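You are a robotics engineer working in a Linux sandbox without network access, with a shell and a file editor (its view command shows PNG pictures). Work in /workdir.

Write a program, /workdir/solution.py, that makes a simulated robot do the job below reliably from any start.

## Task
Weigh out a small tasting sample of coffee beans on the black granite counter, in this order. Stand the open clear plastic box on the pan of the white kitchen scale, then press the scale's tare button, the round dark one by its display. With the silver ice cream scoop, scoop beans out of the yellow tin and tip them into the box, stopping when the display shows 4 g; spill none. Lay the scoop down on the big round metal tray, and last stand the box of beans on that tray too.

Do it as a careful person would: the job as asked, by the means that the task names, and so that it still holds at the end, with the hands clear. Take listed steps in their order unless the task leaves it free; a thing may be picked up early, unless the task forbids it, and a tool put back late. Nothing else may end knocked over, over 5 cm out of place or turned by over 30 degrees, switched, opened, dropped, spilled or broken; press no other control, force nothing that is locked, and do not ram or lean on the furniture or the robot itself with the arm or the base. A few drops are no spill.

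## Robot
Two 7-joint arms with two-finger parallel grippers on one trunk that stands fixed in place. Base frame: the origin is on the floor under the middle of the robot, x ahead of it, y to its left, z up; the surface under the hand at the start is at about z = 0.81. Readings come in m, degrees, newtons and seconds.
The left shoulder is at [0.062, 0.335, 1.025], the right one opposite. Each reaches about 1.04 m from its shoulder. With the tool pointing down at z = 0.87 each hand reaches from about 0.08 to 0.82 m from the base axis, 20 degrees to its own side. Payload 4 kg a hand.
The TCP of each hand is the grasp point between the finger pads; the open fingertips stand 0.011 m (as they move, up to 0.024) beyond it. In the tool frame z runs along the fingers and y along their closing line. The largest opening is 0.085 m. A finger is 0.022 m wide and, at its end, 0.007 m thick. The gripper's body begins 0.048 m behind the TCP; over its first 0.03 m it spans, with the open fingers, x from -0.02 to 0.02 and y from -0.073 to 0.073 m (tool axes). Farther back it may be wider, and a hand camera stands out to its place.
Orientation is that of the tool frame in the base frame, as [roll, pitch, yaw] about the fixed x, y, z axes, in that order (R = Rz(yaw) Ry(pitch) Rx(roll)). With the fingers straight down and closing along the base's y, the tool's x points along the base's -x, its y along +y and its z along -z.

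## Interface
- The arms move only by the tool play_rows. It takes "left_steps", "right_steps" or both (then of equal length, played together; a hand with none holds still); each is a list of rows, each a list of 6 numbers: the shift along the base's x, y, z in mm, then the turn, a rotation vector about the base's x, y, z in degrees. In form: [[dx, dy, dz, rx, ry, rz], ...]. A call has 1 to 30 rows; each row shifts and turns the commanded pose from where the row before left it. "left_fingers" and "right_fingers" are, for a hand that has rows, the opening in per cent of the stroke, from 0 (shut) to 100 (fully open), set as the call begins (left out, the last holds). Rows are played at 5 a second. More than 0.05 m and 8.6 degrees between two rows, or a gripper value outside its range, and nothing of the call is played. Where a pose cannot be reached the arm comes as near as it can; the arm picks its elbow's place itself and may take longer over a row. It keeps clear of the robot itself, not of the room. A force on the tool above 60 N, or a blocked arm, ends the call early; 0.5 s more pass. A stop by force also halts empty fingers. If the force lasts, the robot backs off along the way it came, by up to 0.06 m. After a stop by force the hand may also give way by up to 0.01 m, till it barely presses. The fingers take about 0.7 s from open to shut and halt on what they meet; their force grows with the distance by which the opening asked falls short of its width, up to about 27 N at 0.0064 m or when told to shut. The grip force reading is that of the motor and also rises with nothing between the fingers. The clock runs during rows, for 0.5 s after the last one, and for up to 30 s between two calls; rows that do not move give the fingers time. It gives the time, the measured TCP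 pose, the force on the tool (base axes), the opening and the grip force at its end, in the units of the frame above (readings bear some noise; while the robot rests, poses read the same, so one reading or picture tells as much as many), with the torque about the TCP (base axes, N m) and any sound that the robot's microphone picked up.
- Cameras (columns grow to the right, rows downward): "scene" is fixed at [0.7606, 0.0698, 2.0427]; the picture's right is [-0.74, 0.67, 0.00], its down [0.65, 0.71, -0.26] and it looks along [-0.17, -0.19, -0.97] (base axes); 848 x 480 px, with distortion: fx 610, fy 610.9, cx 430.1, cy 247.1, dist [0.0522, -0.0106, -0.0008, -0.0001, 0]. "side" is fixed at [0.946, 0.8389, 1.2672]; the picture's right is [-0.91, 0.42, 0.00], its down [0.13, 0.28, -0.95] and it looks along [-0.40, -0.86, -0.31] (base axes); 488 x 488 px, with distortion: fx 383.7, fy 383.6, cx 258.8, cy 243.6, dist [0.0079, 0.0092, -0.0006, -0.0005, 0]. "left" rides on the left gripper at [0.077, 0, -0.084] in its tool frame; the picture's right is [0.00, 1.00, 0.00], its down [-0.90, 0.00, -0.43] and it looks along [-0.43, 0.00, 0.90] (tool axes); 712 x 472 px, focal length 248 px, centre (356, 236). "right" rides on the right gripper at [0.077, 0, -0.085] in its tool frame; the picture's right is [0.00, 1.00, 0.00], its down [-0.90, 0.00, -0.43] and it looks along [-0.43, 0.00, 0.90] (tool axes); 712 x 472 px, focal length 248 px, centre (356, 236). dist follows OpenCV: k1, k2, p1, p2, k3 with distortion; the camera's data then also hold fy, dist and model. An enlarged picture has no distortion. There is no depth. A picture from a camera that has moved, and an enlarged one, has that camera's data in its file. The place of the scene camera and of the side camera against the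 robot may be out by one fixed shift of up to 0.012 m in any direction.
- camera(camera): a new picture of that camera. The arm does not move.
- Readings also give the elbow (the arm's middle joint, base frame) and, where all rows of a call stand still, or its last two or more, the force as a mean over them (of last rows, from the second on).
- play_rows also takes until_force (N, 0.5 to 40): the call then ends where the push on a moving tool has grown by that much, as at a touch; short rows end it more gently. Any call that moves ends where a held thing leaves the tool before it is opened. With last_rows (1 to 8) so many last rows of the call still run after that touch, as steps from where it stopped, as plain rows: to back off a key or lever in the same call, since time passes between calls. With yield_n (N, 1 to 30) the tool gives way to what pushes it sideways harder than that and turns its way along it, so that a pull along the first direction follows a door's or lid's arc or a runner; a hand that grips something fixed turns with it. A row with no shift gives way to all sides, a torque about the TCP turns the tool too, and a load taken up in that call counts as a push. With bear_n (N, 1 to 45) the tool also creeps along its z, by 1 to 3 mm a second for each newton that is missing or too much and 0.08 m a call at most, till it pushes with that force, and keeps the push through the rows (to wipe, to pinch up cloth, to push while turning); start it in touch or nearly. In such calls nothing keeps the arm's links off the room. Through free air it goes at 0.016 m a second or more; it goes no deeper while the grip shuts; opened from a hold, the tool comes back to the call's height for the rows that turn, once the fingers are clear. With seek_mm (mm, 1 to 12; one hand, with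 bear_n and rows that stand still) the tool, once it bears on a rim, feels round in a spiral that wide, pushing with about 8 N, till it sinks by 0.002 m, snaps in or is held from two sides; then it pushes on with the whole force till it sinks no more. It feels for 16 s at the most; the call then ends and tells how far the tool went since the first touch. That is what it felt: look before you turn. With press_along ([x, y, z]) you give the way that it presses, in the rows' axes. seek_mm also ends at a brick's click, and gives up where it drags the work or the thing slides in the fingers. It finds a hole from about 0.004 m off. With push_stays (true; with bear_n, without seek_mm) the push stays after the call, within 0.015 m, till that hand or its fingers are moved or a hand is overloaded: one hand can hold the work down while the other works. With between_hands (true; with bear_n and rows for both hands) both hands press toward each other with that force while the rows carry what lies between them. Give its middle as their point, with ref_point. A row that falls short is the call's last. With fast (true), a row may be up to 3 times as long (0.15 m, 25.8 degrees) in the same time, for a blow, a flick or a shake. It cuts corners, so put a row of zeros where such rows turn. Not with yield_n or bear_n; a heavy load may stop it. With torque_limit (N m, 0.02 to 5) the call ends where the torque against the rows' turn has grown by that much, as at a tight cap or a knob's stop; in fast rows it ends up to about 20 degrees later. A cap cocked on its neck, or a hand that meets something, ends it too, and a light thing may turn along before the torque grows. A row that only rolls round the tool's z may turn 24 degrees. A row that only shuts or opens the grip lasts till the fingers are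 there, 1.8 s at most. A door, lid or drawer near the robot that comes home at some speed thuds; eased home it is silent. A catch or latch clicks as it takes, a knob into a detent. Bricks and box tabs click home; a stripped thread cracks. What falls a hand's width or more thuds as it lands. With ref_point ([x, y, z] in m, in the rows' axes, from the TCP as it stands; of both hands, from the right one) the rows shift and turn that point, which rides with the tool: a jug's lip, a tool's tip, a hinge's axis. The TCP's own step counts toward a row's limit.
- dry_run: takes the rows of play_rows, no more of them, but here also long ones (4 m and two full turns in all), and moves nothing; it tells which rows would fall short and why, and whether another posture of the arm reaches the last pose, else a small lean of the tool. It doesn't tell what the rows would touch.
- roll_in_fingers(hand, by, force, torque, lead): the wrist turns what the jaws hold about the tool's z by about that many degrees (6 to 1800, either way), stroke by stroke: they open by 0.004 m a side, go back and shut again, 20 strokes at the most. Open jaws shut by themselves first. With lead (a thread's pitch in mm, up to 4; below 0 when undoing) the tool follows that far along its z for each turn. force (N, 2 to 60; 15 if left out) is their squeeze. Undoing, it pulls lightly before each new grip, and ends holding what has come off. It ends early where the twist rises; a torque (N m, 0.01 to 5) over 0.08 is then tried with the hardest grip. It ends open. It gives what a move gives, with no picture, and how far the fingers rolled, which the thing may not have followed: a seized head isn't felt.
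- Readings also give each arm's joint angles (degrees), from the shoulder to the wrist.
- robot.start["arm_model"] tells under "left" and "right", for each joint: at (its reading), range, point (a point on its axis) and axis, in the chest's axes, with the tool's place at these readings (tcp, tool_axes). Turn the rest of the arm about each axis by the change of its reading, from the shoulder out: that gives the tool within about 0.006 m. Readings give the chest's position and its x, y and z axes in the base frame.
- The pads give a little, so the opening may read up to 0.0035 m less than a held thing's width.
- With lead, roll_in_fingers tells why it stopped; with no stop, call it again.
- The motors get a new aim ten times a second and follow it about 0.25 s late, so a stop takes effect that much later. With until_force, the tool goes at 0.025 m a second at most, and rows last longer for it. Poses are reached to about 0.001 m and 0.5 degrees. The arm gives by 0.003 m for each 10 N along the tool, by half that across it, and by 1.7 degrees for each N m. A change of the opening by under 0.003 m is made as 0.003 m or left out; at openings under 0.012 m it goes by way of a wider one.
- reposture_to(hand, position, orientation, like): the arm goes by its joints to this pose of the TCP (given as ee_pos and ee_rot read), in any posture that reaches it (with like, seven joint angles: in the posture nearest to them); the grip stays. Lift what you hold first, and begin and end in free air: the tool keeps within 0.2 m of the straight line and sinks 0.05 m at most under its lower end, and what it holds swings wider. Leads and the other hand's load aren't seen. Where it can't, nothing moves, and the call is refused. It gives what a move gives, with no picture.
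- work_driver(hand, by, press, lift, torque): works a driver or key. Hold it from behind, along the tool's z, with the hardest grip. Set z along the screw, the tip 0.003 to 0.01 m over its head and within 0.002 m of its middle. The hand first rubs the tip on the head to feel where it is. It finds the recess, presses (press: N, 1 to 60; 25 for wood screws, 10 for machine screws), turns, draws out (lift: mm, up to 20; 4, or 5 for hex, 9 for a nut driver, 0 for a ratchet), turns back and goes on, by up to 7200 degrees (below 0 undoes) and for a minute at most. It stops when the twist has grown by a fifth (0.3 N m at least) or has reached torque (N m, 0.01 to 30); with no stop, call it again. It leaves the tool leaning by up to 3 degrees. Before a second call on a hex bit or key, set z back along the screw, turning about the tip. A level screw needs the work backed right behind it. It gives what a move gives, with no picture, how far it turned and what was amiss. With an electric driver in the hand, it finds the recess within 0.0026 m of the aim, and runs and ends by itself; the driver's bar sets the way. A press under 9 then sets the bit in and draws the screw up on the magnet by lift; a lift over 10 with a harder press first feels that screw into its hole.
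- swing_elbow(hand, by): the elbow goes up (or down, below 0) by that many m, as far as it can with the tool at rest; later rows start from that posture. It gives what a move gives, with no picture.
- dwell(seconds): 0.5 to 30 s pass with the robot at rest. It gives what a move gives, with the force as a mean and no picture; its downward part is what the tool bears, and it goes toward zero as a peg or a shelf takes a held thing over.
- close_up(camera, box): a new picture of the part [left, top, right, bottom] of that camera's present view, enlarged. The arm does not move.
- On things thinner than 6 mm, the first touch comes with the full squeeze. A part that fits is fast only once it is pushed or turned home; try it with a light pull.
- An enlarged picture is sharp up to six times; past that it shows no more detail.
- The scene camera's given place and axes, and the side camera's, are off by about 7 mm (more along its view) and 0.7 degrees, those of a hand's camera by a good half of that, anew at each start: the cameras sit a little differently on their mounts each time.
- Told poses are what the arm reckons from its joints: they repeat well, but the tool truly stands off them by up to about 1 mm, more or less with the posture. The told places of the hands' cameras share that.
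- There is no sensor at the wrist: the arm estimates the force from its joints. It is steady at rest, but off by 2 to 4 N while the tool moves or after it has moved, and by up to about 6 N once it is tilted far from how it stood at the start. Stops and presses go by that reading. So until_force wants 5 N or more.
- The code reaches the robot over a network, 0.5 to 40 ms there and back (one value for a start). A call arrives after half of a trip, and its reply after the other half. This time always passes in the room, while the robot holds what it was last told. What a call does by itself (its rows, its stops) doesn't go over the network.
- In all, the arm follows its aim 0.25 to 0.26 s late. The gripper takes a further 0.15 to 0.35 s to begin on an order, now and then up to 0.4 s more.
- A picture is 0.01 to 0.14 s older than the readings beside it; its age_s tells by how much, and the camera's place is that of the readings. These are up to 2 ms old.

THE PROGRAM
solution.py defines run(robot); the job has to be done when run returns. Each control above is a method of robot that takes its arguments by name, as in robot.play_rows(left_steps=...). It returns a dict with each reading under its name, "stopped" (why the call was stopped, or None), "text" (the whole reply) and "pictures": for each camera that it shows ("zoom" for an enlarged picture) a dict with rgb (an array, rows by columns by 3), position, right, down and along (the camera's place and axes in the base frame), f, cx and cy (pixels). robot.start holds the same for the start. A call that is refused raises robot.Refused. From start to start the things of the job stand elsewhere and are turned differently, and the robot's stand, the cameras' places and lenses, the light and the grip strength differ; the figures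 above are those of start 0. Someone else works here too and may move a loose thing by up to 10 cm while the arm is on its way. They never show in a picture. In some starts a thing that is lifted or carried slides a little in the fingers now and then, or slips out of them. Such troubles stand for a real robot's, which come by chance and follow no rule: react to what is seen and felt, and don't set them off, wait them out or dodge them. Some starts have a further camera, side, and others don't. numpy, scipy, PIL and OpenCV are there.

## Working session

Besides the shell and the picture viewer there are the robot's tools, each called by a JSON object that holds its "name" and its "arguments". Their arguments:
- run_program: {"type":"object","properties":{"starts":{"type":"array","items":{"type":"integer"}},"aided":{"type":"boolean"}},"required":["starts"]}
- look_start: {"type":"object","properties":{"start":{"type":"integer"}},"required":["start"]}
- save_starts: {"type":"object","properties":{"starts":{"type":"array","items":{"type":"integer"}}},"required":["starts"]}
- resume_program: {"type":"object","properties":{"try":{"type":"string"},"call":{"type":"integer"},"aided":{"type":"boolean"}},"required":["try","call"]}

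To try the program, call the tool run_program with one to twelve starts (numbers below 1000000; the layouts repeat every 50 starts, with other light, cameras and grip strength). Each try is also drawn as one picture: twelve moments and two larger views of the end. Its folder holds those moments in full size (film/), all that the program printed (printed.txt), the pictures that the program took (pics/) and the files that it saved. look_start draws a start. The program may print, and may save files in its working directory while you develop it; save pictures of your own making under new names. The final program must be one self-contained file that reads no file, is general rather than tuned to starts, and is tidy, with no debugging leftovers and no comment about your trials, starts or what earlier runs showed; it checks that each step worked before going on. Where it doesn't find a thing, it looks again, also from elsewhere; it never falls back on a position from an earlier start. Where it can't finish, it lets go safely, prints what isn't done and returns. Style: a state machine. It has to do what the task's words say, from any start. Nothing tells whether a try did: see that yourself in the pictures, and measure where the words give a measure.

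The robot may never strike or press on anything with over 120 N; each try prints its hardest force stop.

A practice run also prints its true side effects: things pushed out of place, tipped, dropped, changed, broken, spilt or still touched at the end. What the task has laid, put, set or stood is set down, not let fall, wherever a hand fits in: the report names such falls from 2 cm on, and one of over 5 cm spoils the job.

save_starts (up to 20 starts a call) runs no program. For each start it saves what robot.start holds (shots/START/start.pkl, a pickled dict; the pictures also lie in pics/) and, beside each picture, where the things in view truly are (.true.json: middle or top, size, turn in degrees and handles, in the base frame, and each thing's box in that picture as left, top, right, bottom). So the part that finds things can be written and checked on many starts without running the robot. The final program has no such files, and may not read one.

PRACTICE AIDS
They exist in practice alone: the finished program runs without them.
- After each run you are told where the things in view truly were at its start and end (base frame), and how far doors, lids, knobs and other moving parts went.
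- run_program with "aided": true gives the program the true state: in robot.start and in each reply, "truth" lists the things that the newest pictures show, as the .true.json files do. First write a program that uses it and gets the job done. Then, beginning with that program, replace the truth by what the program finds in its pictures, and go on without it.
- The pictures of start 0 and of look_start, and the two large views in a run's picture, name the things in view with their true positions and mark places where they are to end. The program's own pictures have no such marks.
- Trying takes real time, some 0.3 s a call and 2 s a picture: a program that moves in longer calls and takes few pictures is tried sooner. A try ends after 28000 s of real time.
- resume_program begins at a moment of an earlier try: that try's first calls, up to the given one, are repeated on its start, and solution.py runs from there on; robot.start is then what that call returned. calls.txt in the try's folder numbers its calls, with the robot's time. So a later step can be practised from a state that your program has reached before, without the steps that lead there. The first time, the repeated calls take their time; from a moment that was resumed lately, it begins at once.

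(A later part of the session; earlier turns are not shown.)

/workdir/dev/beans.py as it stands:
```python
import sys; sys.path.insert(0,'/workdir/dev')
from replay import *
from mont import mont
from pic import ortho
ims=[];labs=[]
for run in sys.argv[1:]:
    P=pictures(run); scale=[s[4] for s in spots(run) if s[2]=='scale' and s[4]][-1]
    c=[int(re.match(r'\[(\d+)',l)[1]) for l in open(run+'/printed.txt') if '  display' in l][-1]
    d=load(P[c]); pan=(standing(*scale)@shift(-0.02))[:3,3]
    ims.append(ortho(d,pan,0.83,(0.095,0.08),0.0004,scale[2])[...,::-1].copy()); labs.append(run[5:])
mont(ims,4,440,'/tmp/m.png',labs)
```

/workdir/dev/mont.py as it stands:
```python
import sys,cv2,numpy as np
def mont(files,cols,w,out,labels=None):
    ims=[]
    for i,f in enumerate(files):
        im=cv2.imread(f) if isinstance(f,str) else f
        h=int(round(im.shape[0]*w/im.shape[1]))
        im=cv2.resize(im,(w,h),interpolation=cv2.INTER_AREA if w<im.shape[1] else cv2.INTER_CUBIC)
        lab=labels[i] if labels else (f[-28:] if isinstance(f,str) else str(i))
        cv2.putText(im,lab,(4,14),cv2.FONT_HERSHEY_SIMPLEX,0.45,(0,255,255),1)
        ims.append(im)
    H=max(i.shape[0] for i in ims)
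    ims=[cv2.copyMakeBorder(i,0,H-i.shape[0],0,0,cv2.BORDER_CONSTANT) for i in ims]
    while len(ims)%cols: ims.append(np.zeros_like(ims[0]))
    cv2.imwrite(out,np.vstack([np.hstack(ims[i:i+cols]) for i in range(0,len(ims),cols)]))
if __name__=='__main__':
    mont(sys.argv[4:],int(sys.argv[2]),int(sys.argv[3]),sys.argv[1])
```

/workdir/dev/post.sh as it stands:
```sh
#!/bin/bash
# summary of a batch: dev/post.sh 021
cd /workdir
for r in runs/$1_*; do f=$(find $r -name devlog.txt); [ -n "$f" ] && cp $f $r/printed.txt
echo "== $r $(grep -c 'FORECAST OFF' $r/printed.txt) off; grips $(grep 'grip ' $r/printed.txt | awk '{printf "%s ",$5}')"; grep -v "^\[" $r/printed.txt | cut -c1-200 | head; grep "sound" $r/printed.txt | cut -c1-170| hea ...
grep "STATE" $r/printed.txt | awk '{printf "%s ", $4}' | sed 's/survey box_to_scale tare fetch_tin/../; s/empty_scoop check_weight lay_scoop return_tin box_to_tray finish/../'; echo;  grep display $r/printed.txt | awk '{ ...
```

{"name": "run_program", "arguments": {"starts": [107,119,122,105,152,156,160,161,164,165,167,177], "aided": true}}

```text
start 107: the program ran to its end; ended at 326 s after 194 calls; force stops 0; side effects: none; picture: runs/023_start107/film.png
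truly, at the start (base frame, m): food box middle [0.415, -0.045, 0.84], turned 12.0 degrees; kitchen scale pan top [0.694, 0.1, 0.828], turned -90.0 degrees; kitchen scale tare button middle [0.59, 0.045, 0.829], slid to -0.0 (shut 0.0, open 0.002); ice cream scoop middle [0.531, 0.305, 0.823], turned -175.0 degrees; coffee bean tin middle [0.904, 0.313, 0.852], turned -92.0 degrees; serving tray middle [0.877, -0.344, 0.819], turned -80.0 degrees; lid middle [0.536, -0.3, 0.818], turned -90.0 degrees; kitchen scale middle [0.676, 0.1, 0.819], turned -90.0 degrees
truly, at the end (base frame, m): food box middle [0.908, -0.306, 0.844], turned 0.0 degrees; kitchen scale pan top [0.694, 0.1, 0.828], turned -90.0 degrees; kitchen scale tare button middle [0.59, 0.045, 0.829], slid to -0.0 (shut 0.0, open 0.002); ice cream scoop middle [0.788, -0.365, 0.827], turned -61.0 degrees; coffee bean tin middle [0.904, 0.31, 0.852], turned -90.0 degrees; serving tray middle [0.877, -0.344, 0.819], turned -80.0 degrees
truly, parts that move: kitchen scale tare button slides from 0 (shut) to 2 (open) mm: -0 at the start, -0 to 1.5 on the way, -0 at the end; counter linen top drawer slides from 0 (shut) to 424 (open) mm: 0 at the start, 0 to 0 on the way, 0 at the end; counter linen middle drawer slides from 0 (shut) to 424 (open) mm: 0 at the start, 0 to 0 on the way, 0 at the end
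turn_scoop: the scoop slipped out of the left hand
Done.

start 119: the program ran to its end; ended at 326 s after 214 calls; force stops 0; side effects: none; picture: runs/023_start119/film.png
truly, at the start (base frame, m): food box middle [0.905, 0.054, 0.84], turned -178.0 degrees; kitchen scale pan top [0.752, -0.1, 0.828], turned 90.0 degrees; kitchen scale tare button middle [0.856, -0.045, 0.829], slid to -0.0 (shut 0.0, open 0.002); ice cream scoop middle [0.746, -0.406, 0.823], turned 5.0 degrees; coffee bean tin middle [0.721, -0.281, 0.852], turned -147.0 degrees; serving tray middle [0.582, 0.459, 0.819], turned -89.0 degrees; kitchen scale middle [0.77, -0.1, 0.819], turned 90.0 degrees
truly, at the end (base frame, m): food box middle [0.581, 0.46, 0.844], turned 40.0 degrees; kitchen scale pan top [0.752, -0.1, 0.828], turned 90.0 degrees; kitchen scale tare button middle [0.856, -0.045, 0.829], slid to -0.0 (shut 0.0, open 0.002); ice cream scoop middle [0.638, 0.39, 0.827], turned 40.0 degrees; coffee bean tin middle [0.719, -0.281, 0.852], turned -145.0 degrees; serving tray middle [0.582, 0.459, 0.819], turned -89.0 degrees; enamel mug middle [0.59, -0.535, 0.848], turned 90.0 degrees
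truly, parts that move: kitchen scale tare button slides from 0 (shut) to 2 (open) mm: -0 at the start, -0 to 1.3 on the way, -0 at the end
Done.

start 122: the program ran to its end; ended at 402 s after 246 calls; force stops 0; side effects: none; picture: runs/023_start122/film.png
truly, at the start (base frame, m): food box middle [0.386, -0.313, 0.84], turned -101.0 degrees; kitchen scale pan top [0.588, -0.143, 0.828], turned -90.0 degrees; kitchen scale tare button middle [0.484, -0.198, 0.829], slid to -0.0 (shut 0.0, open 0.002); ice cream scoop middle [0.59, 0.344, 0.823], turned -25.0 degrees; coffee bean tin middle [0.76, -0.056, 0.852], turned 6.0 degrees; serving tray middle [0.781, -0.551, 0.819], turned 134.0 degrees; kitchen scale middle [0.57, -0.143, 0.819], turned -90.0 degrees; lid middle [0.43, -0.543, 0.818], turned -90.0 degrees; enamel mug middle [0.75, 0.292, 0.848], turned -90.0 degrees
truly, at the end (base frame, m): food box middle [0.775, -0.545, 0.844], turned 60.0 degrees; kitchen scale pan top [0.588, -0.143, 0.828], turned -90.0 degrees; kitchen scale tare button middle [0.484, -0.198, 0.829], slid to -0.0 (shut 0.0, open 0.002); ice cream scoop middle [0.699, -0.501, 0.827], turned 60.0 degrees; coffee bean tin middle [0.764, -0.056, 0.852], turned 11.0 degrees; serving tray middle [0.781, -0.551, 0.819], turned 133.0 degrees; lid middle [0.43, -0.543, 0.818], turned -90.0 degrees
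truly, parts that move: kitchen scale tare button slides from 0 (shut) to 2 (open) mm: -0 at the start, -0 to 1.5 on the way, -0 at the end; counter linen top drawer slides from 0 (shut) to 424 (open) mm: 0 at the start, 0 to 0 on the way, 0 at the end
turn_scoop: something is in the way under the scoop
turn_scoop: the scoop slipped out of the left hand
Done.

start 105: the program ran to its end; ended at 298 s after 182 calls; force stops 0; side effects: none; picture: runs/023_start105/film.png
truly, at the start (base frame, m): food box middle [0.478, -0.076, 0.84], turned -9.0 degrees; kitchen scale pan top [0.588, 0.113, 0.828], turned -90.0 degrees; kitchen scale tare button middle [0.484, 0.058, 0.829], slid to -0.0 (shut 0.0, open 0.002); ice cream scoop middle [0.429, 0.535, 0.823], turned 93.0 degrees; coffee bean tin middle [0.491, 0.303, 0.852], turned -100.0 degrees; serving tray middle [0.856, -0.252, 0.819], turned 168.0 degrees; lid middle [0.43, -0.287, 0.818], turned -90.0 degrees; kitchen scale middle [0.57, 0.113, 0.819], turned -90.0 degrees
truly, at the end (base frame, m): food box middle [0.877, -0.178, 0.844], turned 140.0 degrees; kitchen scale pan top [0.588, 0.113, 0.828], turned -90.0 degrees; kitchen scale tare button middle [0.484, 0.058, 0.829], slid to -0.0 (shut 0.0, open 0.002); ice cream scoop middle [0.761, -0.233, 0.827], turned -80.0 degrees; coffee bean tin middle [0.487, 0.319, 0.852], turned -99.0 degrees; serving tray middle [0.856, -0.252, 0.819], turned 168.0 degrees
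truly, parts that move: kitchen scale tare button slides from 0 (shut) to 2 (open) mm: -0 at the start, -0 to 1.5 on the way, -0 at the end; counter linen top drawer slides from 0 (shut) to 424 (open) mm: 0 at the start, 0 to 0 on the way, 0 at the end
Done.

start 152: the program ran to its end; ended at 239 s after 135 calls; force stops 0; side effects: none; picture: runs/023_start152/film.png
truly, at the start (base frame, m): food box middle [0.415, -0.095, 0.84], turned -13.0 degrees; kitchen scale pan top [0.588, 0.11, 0.828], turned -90.0 degrees; kitchen scale tare button middle [0.484, 0.055, 0.829], slid to -0.0 (shut 0.0, open 0.002); ice cream scoop middle [0.612, 0.672, 0.823], turned 83.0 degrees; coffee bean tin middle [0.422, 0.34, 0.852], turned 48.0 degrees; serving tray middle [0.84, -0.396, 0.819], turned -115.0 degrees; lid middle [0.43, -0.29, 0.818], turned -90.0 degrees; kitchen scale middle [0.57, 0.11, 0.819], turned -90.0 degrees
truly, at the end (base frame, m): food box middle [0.869, -0.377, 0.844], turned -60.0 degrees; kitchen scale pan top [0.588, 0.11, 0.828], turned -90.0 degrees; kitchen scale tare button middle [0.484, 0.055, 0.829], slid to -0.0 (shut 0.0, open 0.002); ice cream scoop middle [0.763, -0.378, 0.827], turned -60.0 degrees; coffee bean tin middle [0.419, 0.329, 0.852], turned 44.0 degrees; serving tray middle [0.84, -0.396, 0.819], turned -115.0 degrees
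truly, parts that move: kitchen scale tare button slides from 0 (shut) to 2 (open) mm: -0 at the start, -0 to 1.5 on the way, -0 at the end
dig: the scoop slipped out of the left hand
Done.

start 156: the program ran to its end; ended at 276 s after 155 calls; force stops 0; side effects: none; picture: runs/023_start156/film.png
truly, at the start (base frame, m): food box middle [0.45, -0.235, 0.84], turned 179.0 degrees; kitchen scale pan top [0.588, -0.066, 0.828], turned -90.0 degrees; kitchen scale tare button middle [0.484, -0.121, 0.829], slid to -0.0 (shut 0.0, open 0.002); ice cream scoop middle [0.607, 0.199, 0.823], turned -35.0 degrees; coffee bean tin middle [0.381, 0.218, 0.852], turned -52.0 degrees; serving tray middle [0.812, -0.577, 0.819], turned 92.0 degrees; kitchen scale middle [0.57, -0.066, 0.819], turned -90.0 degrees; lid middle [0.43, -0.466, 0.818], turned -90.0 degrees
truly, at the end (base frame, m): food box middle [0.767, -0.613, 0.844], turned 40.0 degrees; kitchen scale pan top [0.588, -0.066, 0.828], turned -90.0 degrees; kitchen scale tare button middle [0.484, -0.121, 0.829], slid to -0.0 (shut 0.0, open 0.002); ice cream scoop middle [0.781, -0.487, 0.827], turned 0.0 degrees; coffee bean tin middle [0.381, 0.214, 0.852], turned -57.0 degrees; serving tray middle [0.812, -0.577, 0.819], turned 92.0 degrees; lid middle [0.43, -0.466, 0.818], turned -90.0 degrees
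truly, parts that move: kitchen scale tare button slides from 0 (shut) to 2 (open) mm: -0 at the start, -0 to 1.5 on the way, -0 at the end; counter linen top drawer slides from 0 (shut) to 424 (open) mm: 0 at the start, 0 to 0 on the way, 0 at the end; counter linen middle drawer slides from 0 (shut) to 424 (open) mm: 0 at the start, 0 to 0 on the way, 0 at the end
dig: the tin has moved
Done.

start 160: the program ran to its end; ended at 308 s after 190 calls; force stops 0; side effects: none; picture: runs/023_start160/film.png
truly, at the start (base frame, m): food box middle [0.402, -0.107, 0.84], turned -25.0 degrees; kitchen scale pan top [0.588, 0.068, 0.828], turned -90.0 degrees; kitchen scale tare button middle [0.484, 0.013, 0.829], slid to -0.0 (shut 0.0, open 0.002); ice cream scoop middle [0.382, 0.364, 0.823], turned -99.0 degrees; coffee bean tin middle [0.702, 0.349, 0.852], turned 129.0 degrees; serving tray middle [0.852, -0.299, 0.819], turned 74.0 degrees; kitchen scale middle [0.57, 0.068, 0.819], turned -90.0 degrees; lid middle [0.43, -0.332, 0.818], turned -90.0 degrees; enamel mug middle [0.75, 0.503, 0.848], turned -90.0 degrees
truly, at the end (base frame, m): food box middle [0.826, -0.334, 0.844], turned 100.0 degrees; kitchen scale pan top [0.588, 0.068, 0.828], turned -90.0 degrees; kitchen scale tare button middle [0.484, 0.013, 0.829], slid to -0.0 (shut 0.0, open 0.002); ice cream scoop middle [0.888, -0.213, 0.827], turned -20.0 degrees; coffee bean tin middle [0.711, 0.347, 0.852], turned 130.0 degrees; serving tray middle [0.852, -0.299, 0.819], turned 74.0 degrees
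truly, parts that move: kitchen scale tare button slides from 0 (shut) to 2 (open) mm: -0 at the start, -0 to 1.5 on the way, -0 at the end; counter linen top drawer slides from 0 (shut) to 424 (open) mm: 0 at the start, 0 to 0 on the way, 0 at the end; counter linen middle drawer slides from 0 (shut) to 424 (open) mm: 0 at the start, 0 to 0 on the way, 0 at the end
Done.

start 161: the program ran to its end; ended at 272 s after 161 calls; force stops 0; side effects: none; picture: runs/023_start161/film.png
truly, at the start (base frame, m): food box middle [0.457, -0.226, 0.84], turned -11.0 degrees; kitchen scale pan top [0.702, 0.0, 0.828], turned -90.0 degrees; kitchen scale tare button middle [0.598, -0.055, 0.829], slid to -0.0 (shut 0.0, open 0.002); ice cream scoop middle [0.686, 0.522, 0.823], turned -39.0 degrees; coffee bean tin middle [0.872, 0.146, 0.852], turned 119.0 degrees; serving tray middle [0.903, -0.339, 0.819], turned -180.0 degrees; lid middle [0.544, -0.4, 0.818], turned -90.0 degrees; kitchen scale middle [0.684, 0.0, 0.819], turned -90.0 degrees
truly, at the end (base frame, m): food box middle [0.933, -0.302, 0.844], turned 180.0 degrees; kitchen scale pan top [0.702, 0.0, 0.828], turned -90.0 degrees; kitchen scale tare button middle [0.598, -0.055, 0.829], slid to -0.0 (shut 0.0, open 0.002); ice cream scoop middle [0.814, -0.36, 0.827], turned -60.0 degrees; coffee bean tin middle [0.87, 0.144, 0.852], turned 120.0 degrees; serving tray middle [0.903, -0.339, 0.819], turned -180.0 degrees
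truly, parts that move: kitchen scale tare button slides from 0 (shut) to 2 (open) mm: -0 at the start, -0 to 1.6 on the way, -0 at the end
Done.

start 164: the program ran to its end; ended at 357 s after 225 calls; force stops 0; side effects: none; picture: runs/023_start164/film.png
truly, at the start (base frame, m): food box middle [0.412, -0.17, 0.84], turned -14.0 degrees; kitchen scale pan top [0.588, 0.001, 0.828], turned -90.0 degrees; kitchen scale tare button middle [0.484, -0.054, 0.829], slid to -0.0 (shut 0.0, open 0.002); ice cream scoop middle [0.504, 0.475, 0.823], turned -156.0 degrees; coffee bean tin middle [0.476, 0.23, 0.852], turned 3.0 degrees; serving tray middle [0.805, -0.533, 0.819], turned -137.0 degrees; kitchen scale middle [0.57, 0.001, 0.819], turned -90.0 degrees; lid middle [0.43, -0.399, 0.818], turned -90.0 degrees
truly, at the end (base frame, m): food box middle [0.805, -0.534, 0.844], turned -100.0 degrees; kitchen scale pan top [0.588, 0.001, 0.828], turned -90.0 degrees; kitchen scale tare button middle [0.484, -0.054, 0.829], slid to -0.0 (shut 0.0, open 0.002); ice cream scoop middle [0.723, -0.49, 0.827], turned -99.0 degrees; coffee bean tin middle [0.479, 0.227, 0.852], turned 6.0 degrees; serving tray middle [0.805, -0.533, 0.819], turned -137.0 degrees; lid middle [0.43, -0.399, 0.818], turned -90.0 degrees
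truly, parts that move: kitchen scale tare button slides from 0 (shut) to 2 (open) mm: -0 at the start, -0 to 1.5 on the way, -0 at the end; counter linen top drawer slides from 0 (shut) to 424 (open) mm: 0 at the start, 0 to 0 on the way, 0 at the end; counter linen middle drawer slides from 0 (shut) to 424 (open) mm: 0 at the start, 0 to 0 on the way, 0 at the end
turn_scoop: the scoop slipped out of the left hand
Done.

start 165: the program ran to its end; ended at 250 s after 145 calls; force stops 0; side effects: none; picture: runs/023_start165/film.png
truly, at the start (base frame, m): food box middle [0.403, -0.162, 0.84], turned -1.0 degrees; kitchen scale pan top [0.549, 0.0, 0.828], turned -90.0 degrees; kitchen scale tare button middle [0.445, -0.055, 0.829], slid to -0.0 (shut 0.0, open 0.002); ice cream scoop middle [0.402, 0.372, 0.823], turned 102.0 degrees; coffee bean tin middle [0.663, 0.305, 0.852], turned 102.0 degrees; serving tray middle [0.811, -0.509, 0.819], turned -77.0 degrees; lid middle [0.391, -0.4, 0.818], turned -90.0 degrees; kitchen scale middle [0.531, 0.0, 0.819], turned -90.0 degrees
truly, at the end (base frame, m): food box middle [0.767, -0.544, 0.844], turned -140.0 degrees; kitchen scale pan top [0.549, 0.0, 0.828], turned -90.0 degrees; kitchen scale tare button middle [0.445, -0.055, 0.829], slid to -0.0 (shut 0.0, open 0.002); ice cream scoop middle [0.783, -0.416, 0.827], turned 0.0 degrees; coffee bean tin middle [0.665, 0.304, 0.852], turned 106.0 degrees; serving tray middle [0.811, -0.509, 0.819], turned -77.0 degrees; lid middle [0.391, -0.4, 0.818], turned -90.0 degrees
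truly, parts that move: kitchen scale tare button slides from 0 (shut) to 2 (open) mm: -0 at the start, -0 to 1.4 on the way, -0 at the end; counter linen top drawer slides from 0 (shut) to 424 (open) mm: 0 at the start, 0 to 0 on the way, 0 at the end
Done.

start 167: the program ran to its end; ended at 294 s after 185 calls; force stops 0; side effects: none; picture: runs/023_start167/film.png
truly, at the start (base frame, m): food box middle [0.395, -0.242, 0.84], turned 136.0 degrees; kitchen scale pan top [0.588, -0.045, 0.828], turned -90.0 degrees; kitchen scale tare button middle [0.484, -0.1, 0.829], slid to -0.0 (shut 0.0, open 0.002); ice cream scoop middle [0.453, 0.508, 0.823], turned -91.0 degrees; coffee bean tin middle [0.47, 0.189, 0.852], turned -74.0 degrees; serving tray middle [0.777, -0.508, 0.819], turned -146.0 degrees; lid middle [0.43, -0.445, 0.818], turned -90.0 degrees; kitchen scale middle [0.57, -0.045, 0.819], turned -90.0 degrees
truly, at the end (base frame, m): food box middle [0.772, -0.507, 0.844], turned 80.0 degrees; kitchen scale pan top [0.588, -0.045, 0.828], turned -90.0 degrees; kitchen scale tare button middle [0.484, -0.1, 0.829], slid to -0.0 (shut 0.0, open 0.002); ice cream scoop middle [0.689, -0.461, 0.827], turned -100.0 degrees; coffee bean tin middle [0.467, 0.19, 0.852], turned -78.0 degrees; serving tray middle [0.777, -0.508, 0.819], turned -146.0 degrees; lid middle [0.43, -0.445, 0.818], turned -90.0 degrees
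truly, parts that move: kitchen scale tare button slides from 0 (shut) to 2 (open) mm: -0 at the start, -0 to 1.6 on the way, -0 at the end
Done.

start 177: the program ran to its end; ended at 316 s after 215 calls; force stops 0; side effects: none; picture: runs/023_start177/film.png
truly, at the start (base frame, m): food box middle [0.548, -0.173, 0.84], turned 21.0 degrees; kitchen scale pan top [0.706, 0.0, 0.828], turned -90.0 degrees; kitchen scale tare button middle [0.602, -0.055, 0.829], slid to -0.0 (shut 0.0, open 0.002); ice cream scoop middle [0.464, 0.431, 0.823], turned -85.0 degrees; coffee bean tin middle [0.459, 0.251, 0.852], turned -140.0 degrees; serving tray middle [0.848, -0.33, 0.819], turned -90.0 degrees; lid middle [0.548, -0.4, 0.818], turned -90.0 degrees; kitchen scale middle [0.688, 0.0, 0.819], turned -90.0 degrees
truly, at the end (base frame, m): food box middle [0.835, -0.268, 0.844], turned -80.0 degrees; kitchen scale pan top [0.706, 0.0, 0.828], turned -90.0 degrees; kitchen scale tare button middle [0.602, -0.055, 0.829], slid to -0.0 (shut 0.0, open 0.002); ice cream scoop middle [0.755, -0.352, 0.827], turned -60.0 degrees; coffee bean tin middle [0.457, 0.246, 0.852], turned -147.0 degrees; serving tray middle [0.848, -0.33, 0.819], turned -90.0 degrees
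truly, parts that move: kitchen scale tare button slides from 0 (shut) to 2 (open) mm: -0 at the start, -0 to 1.5 on the way, -0 at the end
Done.
```

```bash
cd /workdir; dev/post.sh 023; python dev/beans.py runs/023_*
```

```text
== runs/023_start105 0 off; grips 52.9 52.2 54.0 53.5 55.2 55.6 56.4 55.8 59.0 59.8 63.2 
Done.
.. take_scoop dig pour dig pour .. 
?(80)?0?000000022333333333333333?444(12)444
== runs/023_start107 0 off; grips 55.5 55.7 58.4 57.5 59.7 60.0 59.4 
turn_scoop: the scoop slipped out of the left hand
Done.
.. take_scoop turn_scoop recover turn_scoop take_scoop dig pour .. 
?(80)(80)00000002233333333333444?4444
== runs/023_start119 0 off; grips 59.7 59.8 60.8 60.4 60.0 60.5 60.7 60.6 60.9 60.5 60.4 
Done.
.. take_scoop dig pour dig pour .. 
(80)?00000?0002223333333333333333333333334444444
== runs/023_start122 0 off; grips 59.7 60.0 60.2 60.0 59.6 60.2 60.6 60.2 60.2 59.9 61.9 
turn_scoop: something is in the way under the scoop
turn_scoop: the scoop slipped out of the left hand
Done.
.. take_scoop turn_scoop recover turn_scoop recover turn_scoop take_scoop dig pour dig pour .. 
(80)(80)0?000000222223333333333333?33333333334444444
== runs/023_start152 0 off; grips 48.6 48.6 52.1 51.4 54.9 55.2 60.7 
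dig: the scoop slipped out of the left hand
Done.
.. take_scoop dig recover dig take_scoop dig pour .. 
?(80)(80)00500000034444444
== runs/023_start156 0 off; grips 48.2 49.1 49.8 46.6 48.9 48.1 48.0 
dig: the tin has moved
Done.
.. take_scoop dig recover dig pour .. 
?(80)(80)0?0000000223334444444
== runs/023_start160 0 off; grips 59.1 59.7 60.3 60.3 59.7 59.8 60.6 60.2 60.2 60.7 59.5 
Done.
.. take_scoop dig pour dig pour .. 
?(80)(80)0?00000002222233333333?33333334444444
== runs/023_start161 0 off; grips 59.5 59.0 59.3 58.8 63.2 63.5 66.0 
Done.
.. take_scoop dig pour .. 
?(80)(80)0?00000022222334444444
== runs/023_start164 1 off; grips 59.2 59.8 60.0 59.2 59.1 59.9 60.5 59.4 61.9 67.0 62.8 
turn_scoop: the scoop slipped out of the left hand
Done.
.. take_scoop turn_scoop recover turn_scoop take_scoop dig pour dig pour .. 
?(80)(80)0?000000022333333333333333?33333334444444
== runs/023_start165 0 off; grips 47.4 47.5 49.4 48.3 50.6 50.7 50.3 
Done.
.. take_scoop dig pour .. 
?(80)(80)000000023333334444444
== runs/023_start167 0 off; grips 47.5 47.3 49.0 47.3 47.4 47.1 48.7 46.8 46.5 46.7 46.2 
Done.
.. take_scoop dig pour dig pour .. 
?(80)(80)000000000222333333333333334444444
== runs/023_start177 0 off; grips 58.1 59.0 60.9 60.0 59.3 59.1 60.7 60.1 59.3 59.5 59.2 
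Done.
.. take_scoop dig pour dig pour .. 
(80)(80)000?000002222233333333333?333333333333333333334444444
```

View /tmp/m.png

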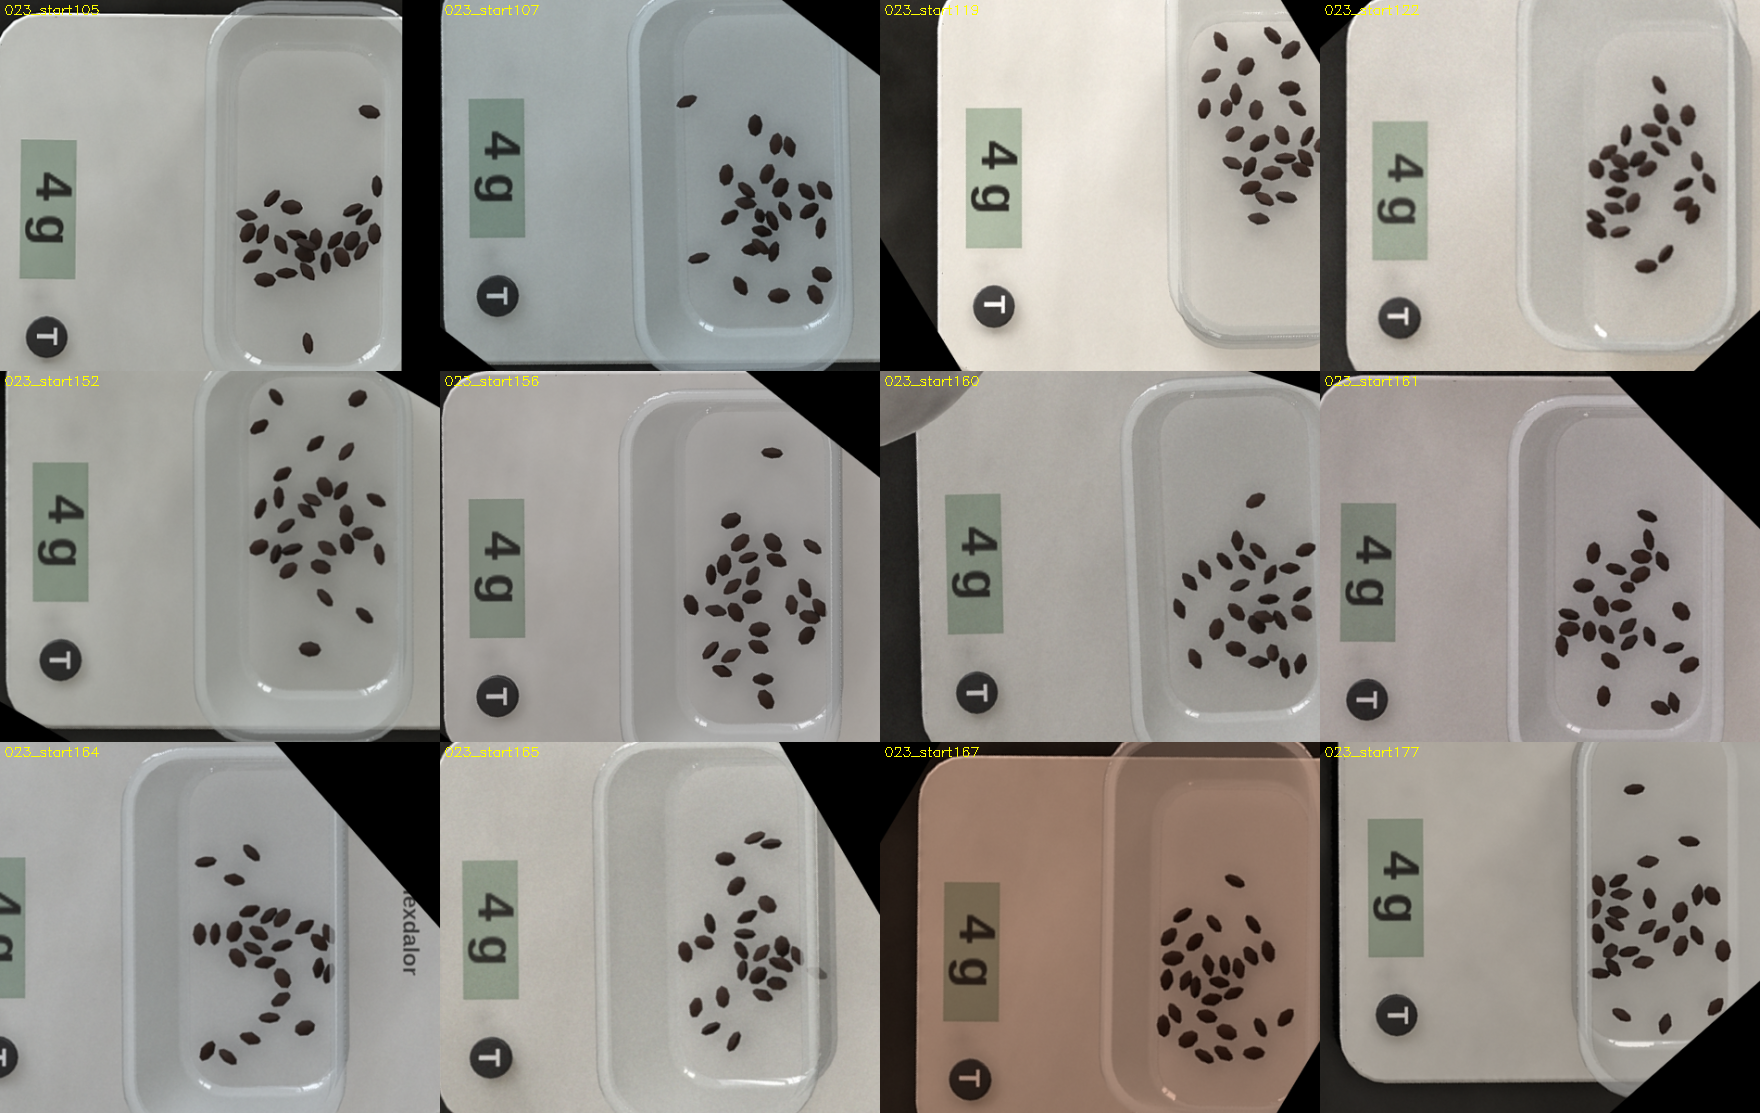

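```bash
cd /workdir; grep -n -B14 -A22 "display.* 12" runs/023_start105/printed.txt | cut -c1-170; echo ======; grep -n -B22 -A12 "display.* 5$" runs/023_start152/printed.txt | cut -c1-170
```

```text
126-[125 186s]   grip lean 55.8 [-52.2   1.3  22.3] err [ 0.3 -0.5  2.8]
127-[125 186s] STATE pour cpu 16.9
128-[126 188s]   go left [ 468  406 1026] off 0.7 mm 0.1 w 26.7 q [-37  19 -15  92 -18  74 104]
129-[127 192s]   go left [ 504  164 1027] off 1.3 mm 0.2 w 26.7 q [  7  11 -16 102   5  46  -5]
130-[128 192s]   spot scale hand (0.570 0.113 -0) err [-0.1  0.3] yaw -0.0
131-[128 192s]   spot box hand (0.596 0.115 90) err [-0.7 -0.3] yaw -0.1
132-[129 195s]   go left [504 164 956] off 0.9 mm 0.3 w 26.7 q [  9  16 -14 111   8  33  -8]
133-[130 195s]   display scene None
134-[131 198s]   go right [486 -29 931] off 0.5 mm 0.2 w 0.0 q [ 14  29   1 109 -62  47  93]
135-[132 198s]   spot scale hand (0.570 0.111 -0) err [ 0.1 -1.6] yaw -0.2
136-[133 198s]   display hand 4
137-[135 200s]   display hand 4
138-[137 202s]   display hand 4
139-[138 202s]   go left [504 164 956] off 0.3 mm 0.2 w 26.7 q [  9  16 -15 110   8  34  -8]
140:[139 202s]   display hand 12
141-[140 206s]   go right [ 280 -710 1070] off 0.5 mm 0.2 w 0.0 q [-28  21  46  82 -15  83  44]
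142-[141 207s]   go left [ 504  164 1027] off 1.1 mm 0.2 w 26.7 q [  7  11 -16 102   5  46  -5]
143-[141 207s] STATE empty_scoop cpu 19.9
144-[142 214s]   go left [ 493  410 1027] off 0.7 mm 0.4 w 26.7 q [-36  25 -19  83 -12  80 111]
145-[143 214s]   spot tin hand (0.491 0.309 -0) err [0.3 1.3] yaw 0.0
146-[143 214s]   grip lean 59.0 [-52.1   0.7  22.3] err [-0.4  0.6  3.7]
147-[144 217s]   feel left short 0.6 [-0.2, -1.7, 3.9]
148-[145 217s]   spot tin hand (0.491 0.311 -0) err [-0.1  1.3] yaw 0.0
149-[145 217s]   grip lean 59.8 [-53.8   1.1  22.1] err [-0.4 -0.2  2.2]
150-[146 224s]   go left [432 310 999] off 1.1 mm 0.4 w 26.7 q [ 19   8 -24 133  68  56  16]
151-[148 232s]   go left [492 414 961] off 0.6 mm 0.6 w 26.7 q [-38  31 -17  89 -16  72 119]
152-[149 237s]   go left [439 402 959] off 0.7 mm 0.7 w 26.7 q [-42  50   4  90 -46 102  25]
153-[151 243s]   go left [492 414 961] off 1.2 mm 0.2 w 26.7 q [-38  31 -18  89 -15  72 117]
154-[152 243s]   spot tin hand (0.487 0.319 -0) err [0.2 0.4] yaw 0.0
155-[152 243s]   grip lean 63.2 [-54.6   0.9  25.4] err [-0.2 -0.1  1.6]
156-[153 244s]   go left [ 493  413 1037] off 1.1 mm 0.1 w 26.7 q [-38  27 -19  80 -15  84 114]
157-[153 244s] STATE check_weight cpu 23.1
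158-[154 244s]   display scene 4
159-[156 245s]   display scene 4
160-[158 247s]   display scene 4
161-[158 247s] STATE lay_scoop cpu 23.2
162-[159 247s]   spot tray fixed (0.855 -0.251 0) err [-0.7  0.7] yaw 0.0
======
77-[53 101s] STATE dig cpu 12.9
78-[54 103s]   go left [604 615 959] off 0.9 mm 0.2 w 26.8 q [ 21  45  47  90  21  39 -85]
79-[55 106s]   go left [ 396  240 1031] off 2.0 mm 0.3 w 26.8 q [  57    8   35  103    9   72 -100]
80-[56 106s]   spot tin hand (0.422 0.341 0) err [0.3 0.5] yaw 0.0
81-[56 106s]   grip lean 48.6 [-53.4   0.1  20.2] err [0.9 1.1 5. ]
82-[57 109s]   feel left short 1.1 [-0.2, 2.0, -0.8]
83-[58 109s]   spot tin hand (0.423 0.341 0) err [0.7 0.5] yaw 0.0
84-[58 109s]   grip lean 48.6 [-54.    0.4  21.7] err [0.7 0.7 3.1]
85-[59 112s]   go left [ 410  295 1000] off 0.5 mm 0.4 w 26.8 q [ 20  16  38 104 -26  77 -48]
86-[60 115s]   go left [406 279 978] off 0.8 mm 0.4 w 26.8 q [ 39  12  38 109  -9  62 -72]
87-[61 115s]   spot tin hand (0.422 0.341 0) err [ 0.1 -0.1] yaw 0.0
88-[61 115s]   grip lean 52.1 [-54.5   0.3  20.7] err [1.2 1.7 4.1]
89-[62 120s]   go left [395 241 960] off 0.3 mm 0.5 w 26.8 q [  60   15   38  112    8   59 -102]
90-[64 122s]   spot tin hand (0.424 0.338 0) err [0.7 0.6] yaw 0.0
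91-[64 122s]   grip lean 51.4 [-54.6   0.3  20.9] err [0.3 0.9 3.3]
92-[64 122s] STATE pour cpu 13.6
93-[65 124s]   go left [ 394  241 1026] off 0.4 mm 0.0 w 26.8 q [  62   10   38  104   12   71 -103]
94-[66 127s]   go left [ 501   60 1028] off 0.6 mm 0.4 w 26.8 q [ 56  24  24  83   4  65 -55]
95-[67 127s]   spot scale hand (0.570 0.110 0) err [-0.3  0.2] yaw 0.0
96-[67 127s]   spot box hand (0.598 0.110 -90) err [1.1 0.3] yaw 0.1
97-[68 130s]   go left [501  60 957] off 1.5 mm 0.1 w 26.8 q [ 55  28  23  92   4  53 -57]
98-[69 130s]   display hand 0
99:[71 132s]   display hand 5
100-[73 133s]   display hand 0
101-[75 135s]   display hand 0
102-[77 136s]   display hand 0
103-[79 138s]   display hand 0
104-[81 139s]   display hand 0
105-[83 140s]   display hand 0
106-[85 142s]   display hand 3
107-[87 143s]   display hand 4
108-[89 144s]   display hand 4
109-[91 146s]   display hand 4
110-[92 149s]   go left [501  60 976] off 0.6 mm 0.2 w 26.8 q [ 58  27  27  90   2  56 -55]
111-[93 149s]   display hand 4
```

```bash
cd /workdir; grep -n -B16 -A22 "the tin has moved" runs/023_start156/printed.txt | cut -c1-170; grep "spot tin" runs/023_start156/printed.txt | head -3; echo ======; grep -n -B14 -A30 "something is in the way" runs/023_start122/printed.txt | cut -c1-170; echo =====;  grep -n -B14 -A20 "slipped" runs/023_start152/printed.txt | cut -c1-170
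```

```text
51-[40 82s]   stopped stopped in row 9 (right hand): the force on the tool changed by as much as was asked; the 
52-[41 83s]   go right [ 484 -123  905] off 0.6 mm 0.1 w 0.0 q [  29   30    5   94   -3   56 -144]
53-[42 83s]   display scene 80
54-[44 85s]   display scene 0
55-[44 85s] STATE fetch_tin cpu 10.4
56-[44 85s] STATE take_scoop cpu 10.7
57-[45 92s]   go right [ 280 -710 1070] off 0.7 mm 0.2 w 0.0 q [-42  18  26  81  -8  82  38]
58-[46 96s]   go left [560 230 885] off 0.7 mm 0.2 w 51.2 q [   6   31   16  131 -119   43  152]
59-[47 96s]   spot scoop hand (0.606 0.202 -35) err [-1.3  3.4] yaw -0.1
60-[48 97s]   go left [561 234 875] off 0.8 mm 0.3 w 51.2 q [   6   32   17  132 -119   44  154]
61-[49 100s]   feel left short 0.7 [-0.5, 0.0, 1.3]
62-[50 101s]   fingers left 0 w 27.2
63-[50 101s] STATE dig cpu 11.5
64-[51 102s]   go left [560 234 959] off 0.8 mm 0.1 w 27.2 q [  6  19  16 126 -97  35 127]
65-[52 106s]   go left [ 372  313 1031] off 0.6 mm 0.4 w 27.2 q [  8   3  18 108 -14  72 106]
66-[53 106s]   spot tin hand (0.381 0.220 0) err [-0.2  2.1] yaw 0.0
67:dig: the tin has moved
68-[53 106s] STATE recover cpu 11.7
69-[55 107s]   spot scale fixed (0.569 -0.067 0) err [-0.8 -1.1] yaw 0.0
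70-[55 107s]   spot tray fixed (0.810 -0.577 0) err [-2.1 -0.3] yaw 0.0
71-[55 107s]   spot box fixed (0.595 -0.071 -90) err [-1.7 -4.6] yaw -0.1
72-[55 107s]   spot tin fixed NOT SEEN
73-[55 107s]   spot lid fixed (0.432 -0.463 87) err [1.7 3.3] yaw -2.7
74-[55 107s] STATE dig cpu 12.8
75-[56 113s]   go left [ 309  148 1031] off 0.6 mm 0.1 w 27.2 q [  17    3  -33  109   16   71 -101]
76-[57 113s]   spot tin hand (0.381 0.220 0) err [0.3 2.2] yaw 0.0
77-[57 113s]   grip lean 48.2 [-56.4   0.4  18.8] err [0.8 1.9 5.4]
78-[58 116s]   feel left short 0.5 [-0.2, 0.2, 0.1]
79-[59 116s]   spot tin hand (0.382 0.220 0) err [0.9 2.4] yaw 0.0
80-[59 116s]   grip lean 49.1 [-57.5   0.7  17.7] err [1.7 2.3 4.9]
81-[60 118s]   go left [ 344  184 1001] off 0.5 mm 0.4 w 27.2 q [ -8  13 -24 105 -11  73 -57]
82-[61 121s]   go left [332 172 978] off 0.5 mm 0.1 w 27.2 q [  6   7 -25 113   2  60 -78]
83-[62 121s]   spot tin hand (0.382 0.220 0) err [0.8 2.2] yaw 0.0
84-[62 121s]   grip lean 49.8 [-57.2   0.5  16.8] err [3.  3.4 4.8]
85-[63 127s]   go left [305 144 959] off 0.7 mm 0.2 w 26.8 q [  27    9  -27  118   22   59 -112]
86-[65 128s]   spot tin hand (0.382 0.218 0) err [1.3 2. ] yaw 0.0
87-[65 128s]   grip lean 46.6 [-56.2   1.1  17.2] err [2.3 1.8 6.3]
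88-[65 128s] STATE pour cpu 13.5
89-[66 130s]   go left [ 304  144 1019] off 1.5 mm 0.1 w 26.8 q [  26    4  -27  110   17   69 -105]
[3 13s]   spot tin fixed (0.372 0.211 0) err [-9.  -6.9] yaw 0.0
[22 54s]   spot tin fixed NOT SEEN
[53 106s]   spot tin hand (0.381 0.220 0) err [-0.2  2.1] yaw 0.0
======
61-[49 101s]   fingers right 35 w 29.6
62-[50 102s]   go right [ 573 -292  935] off 0.7 mm 0.2 w 29.6 q [-30  33 -37  94   2  48  59]
63-[50 102s] STATE take_scoop cpu 11.5
64-[50 102s] STATE turn_scoop cpu 11.7
65-[51 106s]   go right [ 280 -710 1070] off 0.3 mm 0.2 w 29.6 q [-65  18  -6  80   2  82  28]
66-[52 109s]   go left [552 362 884] off 0.9 mm 0.2 w 51.1 q [ 11  35  24  92 -16  57  43]
67-[53 109s]   spot scoop hand (0.588 0.344 -26) err [-1.6 -0.4] yaw -0.6
68-[54 112s]   feel left short 1.3 [-0.6, -1.1, 0.3]
69-[55 113s]   fingers left 0 w 26.9
70-[56 114s]   go left [553 361 850] off 1.0 mm 0.2 w 26.9 q [ 10  38  22  94 -17  52  44]
71-[58 122s]   go left [525 175 850] off 2.7 mm 0.3 w 22.6 q [  53   49   61   95  -46   65 -100]
72-[59 123s]   stopped stopped in row 3 (left hand): the force on the tool changed by as much as was asked; the c
73-[59 123s]   feel left short 23.9 [-1.0, 2.4, 2.3]
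74-[60 124s]   go left [525 175 850] off 3.1 mm 0.0 w 22.6 q [  53   48   60   95  -46   65 -100]
75:turn_scoop: something is in the way under the scoop
76-[60 124s] STATE recover cpu 12.7
77-[62 126s]   spot scale fixed (0.567 -0.141 0) err [-2.8  2.1] yaw 0.0
78-[62 126s]   spot tray fixed (0.777 -0.546 -0) err [-4.2  4.7] yaw 0.0
79-[62 126s]   spot box fixed (0.596 -0.137 93) err [-4.4  5.6] yaw 3.0
80-[62 126s]   spot tin fixed (0.607 -0.306 -0) err [-2.7  3.2] yaw 0.0
81-[62 126s]   spot lid fixed (0.427 -0.538 90) err [-3.5  5.4] yaw 0.2
82-[62 126s] STATE turn_scoop cpu 13.9
83-[63 128s]   go left [526 175 854] off 0.1 mm 0.1 w 22.6 q [  34   38   25   94  -19   52 -122]
84-[64 129s]   go left [525 175 850] off 3.5 mm 0.2 w 22.6 q [  34   38   25   94  -19   52 -122]
85-[65 130s]   stopped stopped in row 3 (left hand): the force on the tool changed by as much as was asked; the c
86-[65 130s]   feel left short 24.5 [-0.9, 1.3, 0.0]
87-[66 132s]   stopped stopped in row 1 (left hand): the held thing left the tool; the commanded pose is now the 
88-[67 133s]   go left [525 175 850] off 9.6 mm 0.3 w 0.0 q [  35   37   26   94  -19   53 -122]
89-turn_scoop: the scoop slipped out of the left hand
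90-[67 133s] STATE recover cpu 14.3
91-[68 138s]   go left [ 280  710 1070] off 0.8 mm 0.1 w 0.0 q [-36  19  35  82 -11  83  41]
92-[69 138s]   spot scale fixed (0.567 -0.141 0) err [-2.8  2.1] yaw 0.2
93-[69 138s]   spot tray fixed (0.777 -0.546 -0) err [-4.1  4.7] yaw 0.0
94-[69 138s]   spot box fixed (0.604 -0.141 93) err [3.6 1.6] yaw 3.0
95-[69 138s]   spot tin fixed (0.607 -0.306 -0) err [-2.9  3.1] yaw 0.0
96-[69 138s]   spot scoop fixed (0.504 0.213 119) err [-2.7  2.7] yaw 1.3
97-[69 138s]   spot lid fixed (0.426 -0.538 90) err [-3.8  5.5] yaw -0.1
98-[69 138s] STATE turn_scoop cpu 15.7
99-[70 146s]   go left [526 174 884] off 0.6 mm 0.2 w 51.1 q [  35   35   26   92  -17   56 -124]
100-[71 146s]   spot scoop hand (0.506 0.214 118) err [-0.8  3.7] yaw 0.4
101-[72 147s]   go left [525 179 874] off 0.2 mm 0.5 w 51.1 q [  34   36   25   93  -18   56 -121]
102-[73 149s]   feel left short 0.7 [0.1, -0.5, 1.5]
103-[74 151s]   fingers left 0 w 26.9
104-[75 152s]   go left [526 178 850] off 1.6 mm 0.1 w 26.9 q [  33   38   24   95  -19   52 -120]
105-[76 153s]   go left [525 175 850] off 1.5 mm 0.2 w 26.9 q [  34   38   25   94  -19   52 -122]
=====
48-[36 71s]   go left [484  55 863] off 0.4 mm 0.3 w 0.0 q [ 44  38  19  90 -14  54 -81]
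49-[37 73s]   stopped stopped in row 9 (left hand): the force on the tool changed by as much as was asked; the c
50-[38 74s]   go left [484  55 905] off 0.8 mm 0.2 w 0.0 q [ 45  35  20  87 -13  60 -83]
51-[39 74s]   display hand 80
52-[41 76s]   display hand 0
53-[41 76s] STATE fetch_tin cpu 9.8
54-[41 76s] STATE take_scoop cpu 10.0
55-[42 79s]   go left [603 618 885] off 0.5 mm 0.3 w 50.7 q [ 20  53  47  92  18  33 -89]
56-[43 79s]   spot scoop hand (0.611 0.672 82) err [-0.7 -0.4] yaw -1.0
57-[44 82s]   feel left short 1.1 [0.3, 2.7, -1.3]
58-[45 84s]   fingers left 0 w 26.8
59-[45 84s] STATE dig cpu 10.7
60-[46 85s]   stopped stopped in row 4 (left hand): the held thing left the tool; the commanded pose is now the 
61-[47 86s]   go left [605 616 959] off 22.3 mm 0.0 w 0.0 q [ 21  48  48  91  19  36 -85]
62:dig: the scoop slipped out of the left hand
63-[47 86s] STATE recover cpu 10.8
64-[48 90s]   go left [ 280  710 1070] off 0.5 mm 0.2 w 0.0 q [-45  18  22  81  -7  82  37]
65-[49 90s]   spot scale fixed (0.570 0.109 0) err [ 0.2 -0.7] yaw 0.3
66-[49 90s]   spot tray fixed (0.840 -0.396 0) err [-0.2  0.3] yaw 0.0
67-[49 90s]   spot box fixed (0.600 0.106 -90) err [ 3.1 -3.7] yaw 0.1
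68-[49 90s]   spot tin fixed (0.422 0.338 0) err [-0.1 -1.5] yaw 0.0
69-[49 90s]   spot scoop fixed (0.611 0.670 82) err [-2.3  0.6] yaw 0.3
70-[49 90s]   spot lid fixed (0.433 -0.286 88) err [3.1 3.8] yaw -2.0
71-[49 90s] STATE dig cpu 12.2
72-[49 90s] STATE take_scoop cpu 12.2
73-[50 97s]   go left [604 617 885] off 0.3 mm 0.4 w 51.1 q [ 20  53  47  92  19  31 -89]
74-[51 97s]   spot scoop hand (0.612 0.669 81) err [-0.9 -0.1] yaw -0.7
75-[52 100s]   feel left short 0.5 [1.1, 3.1, 0.1]
76-[53 101s]   fingers left 0 w 26.8
77-[53 101s] STATE dig cpu 12.9
78-[54 103s]   go left [604 615 959] off 0.9 mm 0.2 w 26.8 q [ 21  45  47  90  21  39 -85]
79-[55 106s]   go left [ 396  240 1031] off 2.0 mm 0.3 w 26.8 q [  57    8   35  103    9   72 -100]
80-[56 106s]   spot tin hand (0.422 0.341 0) err [0.3 0.5] yaw 0.0
81-[56 106s]   grip lean 48.6 [-53.4   0.1  20.2] err [0.9 1.1 5. ]
82-[57 109s]   feel left short 1.1 [-0.2, 2.0, -0.8]
```

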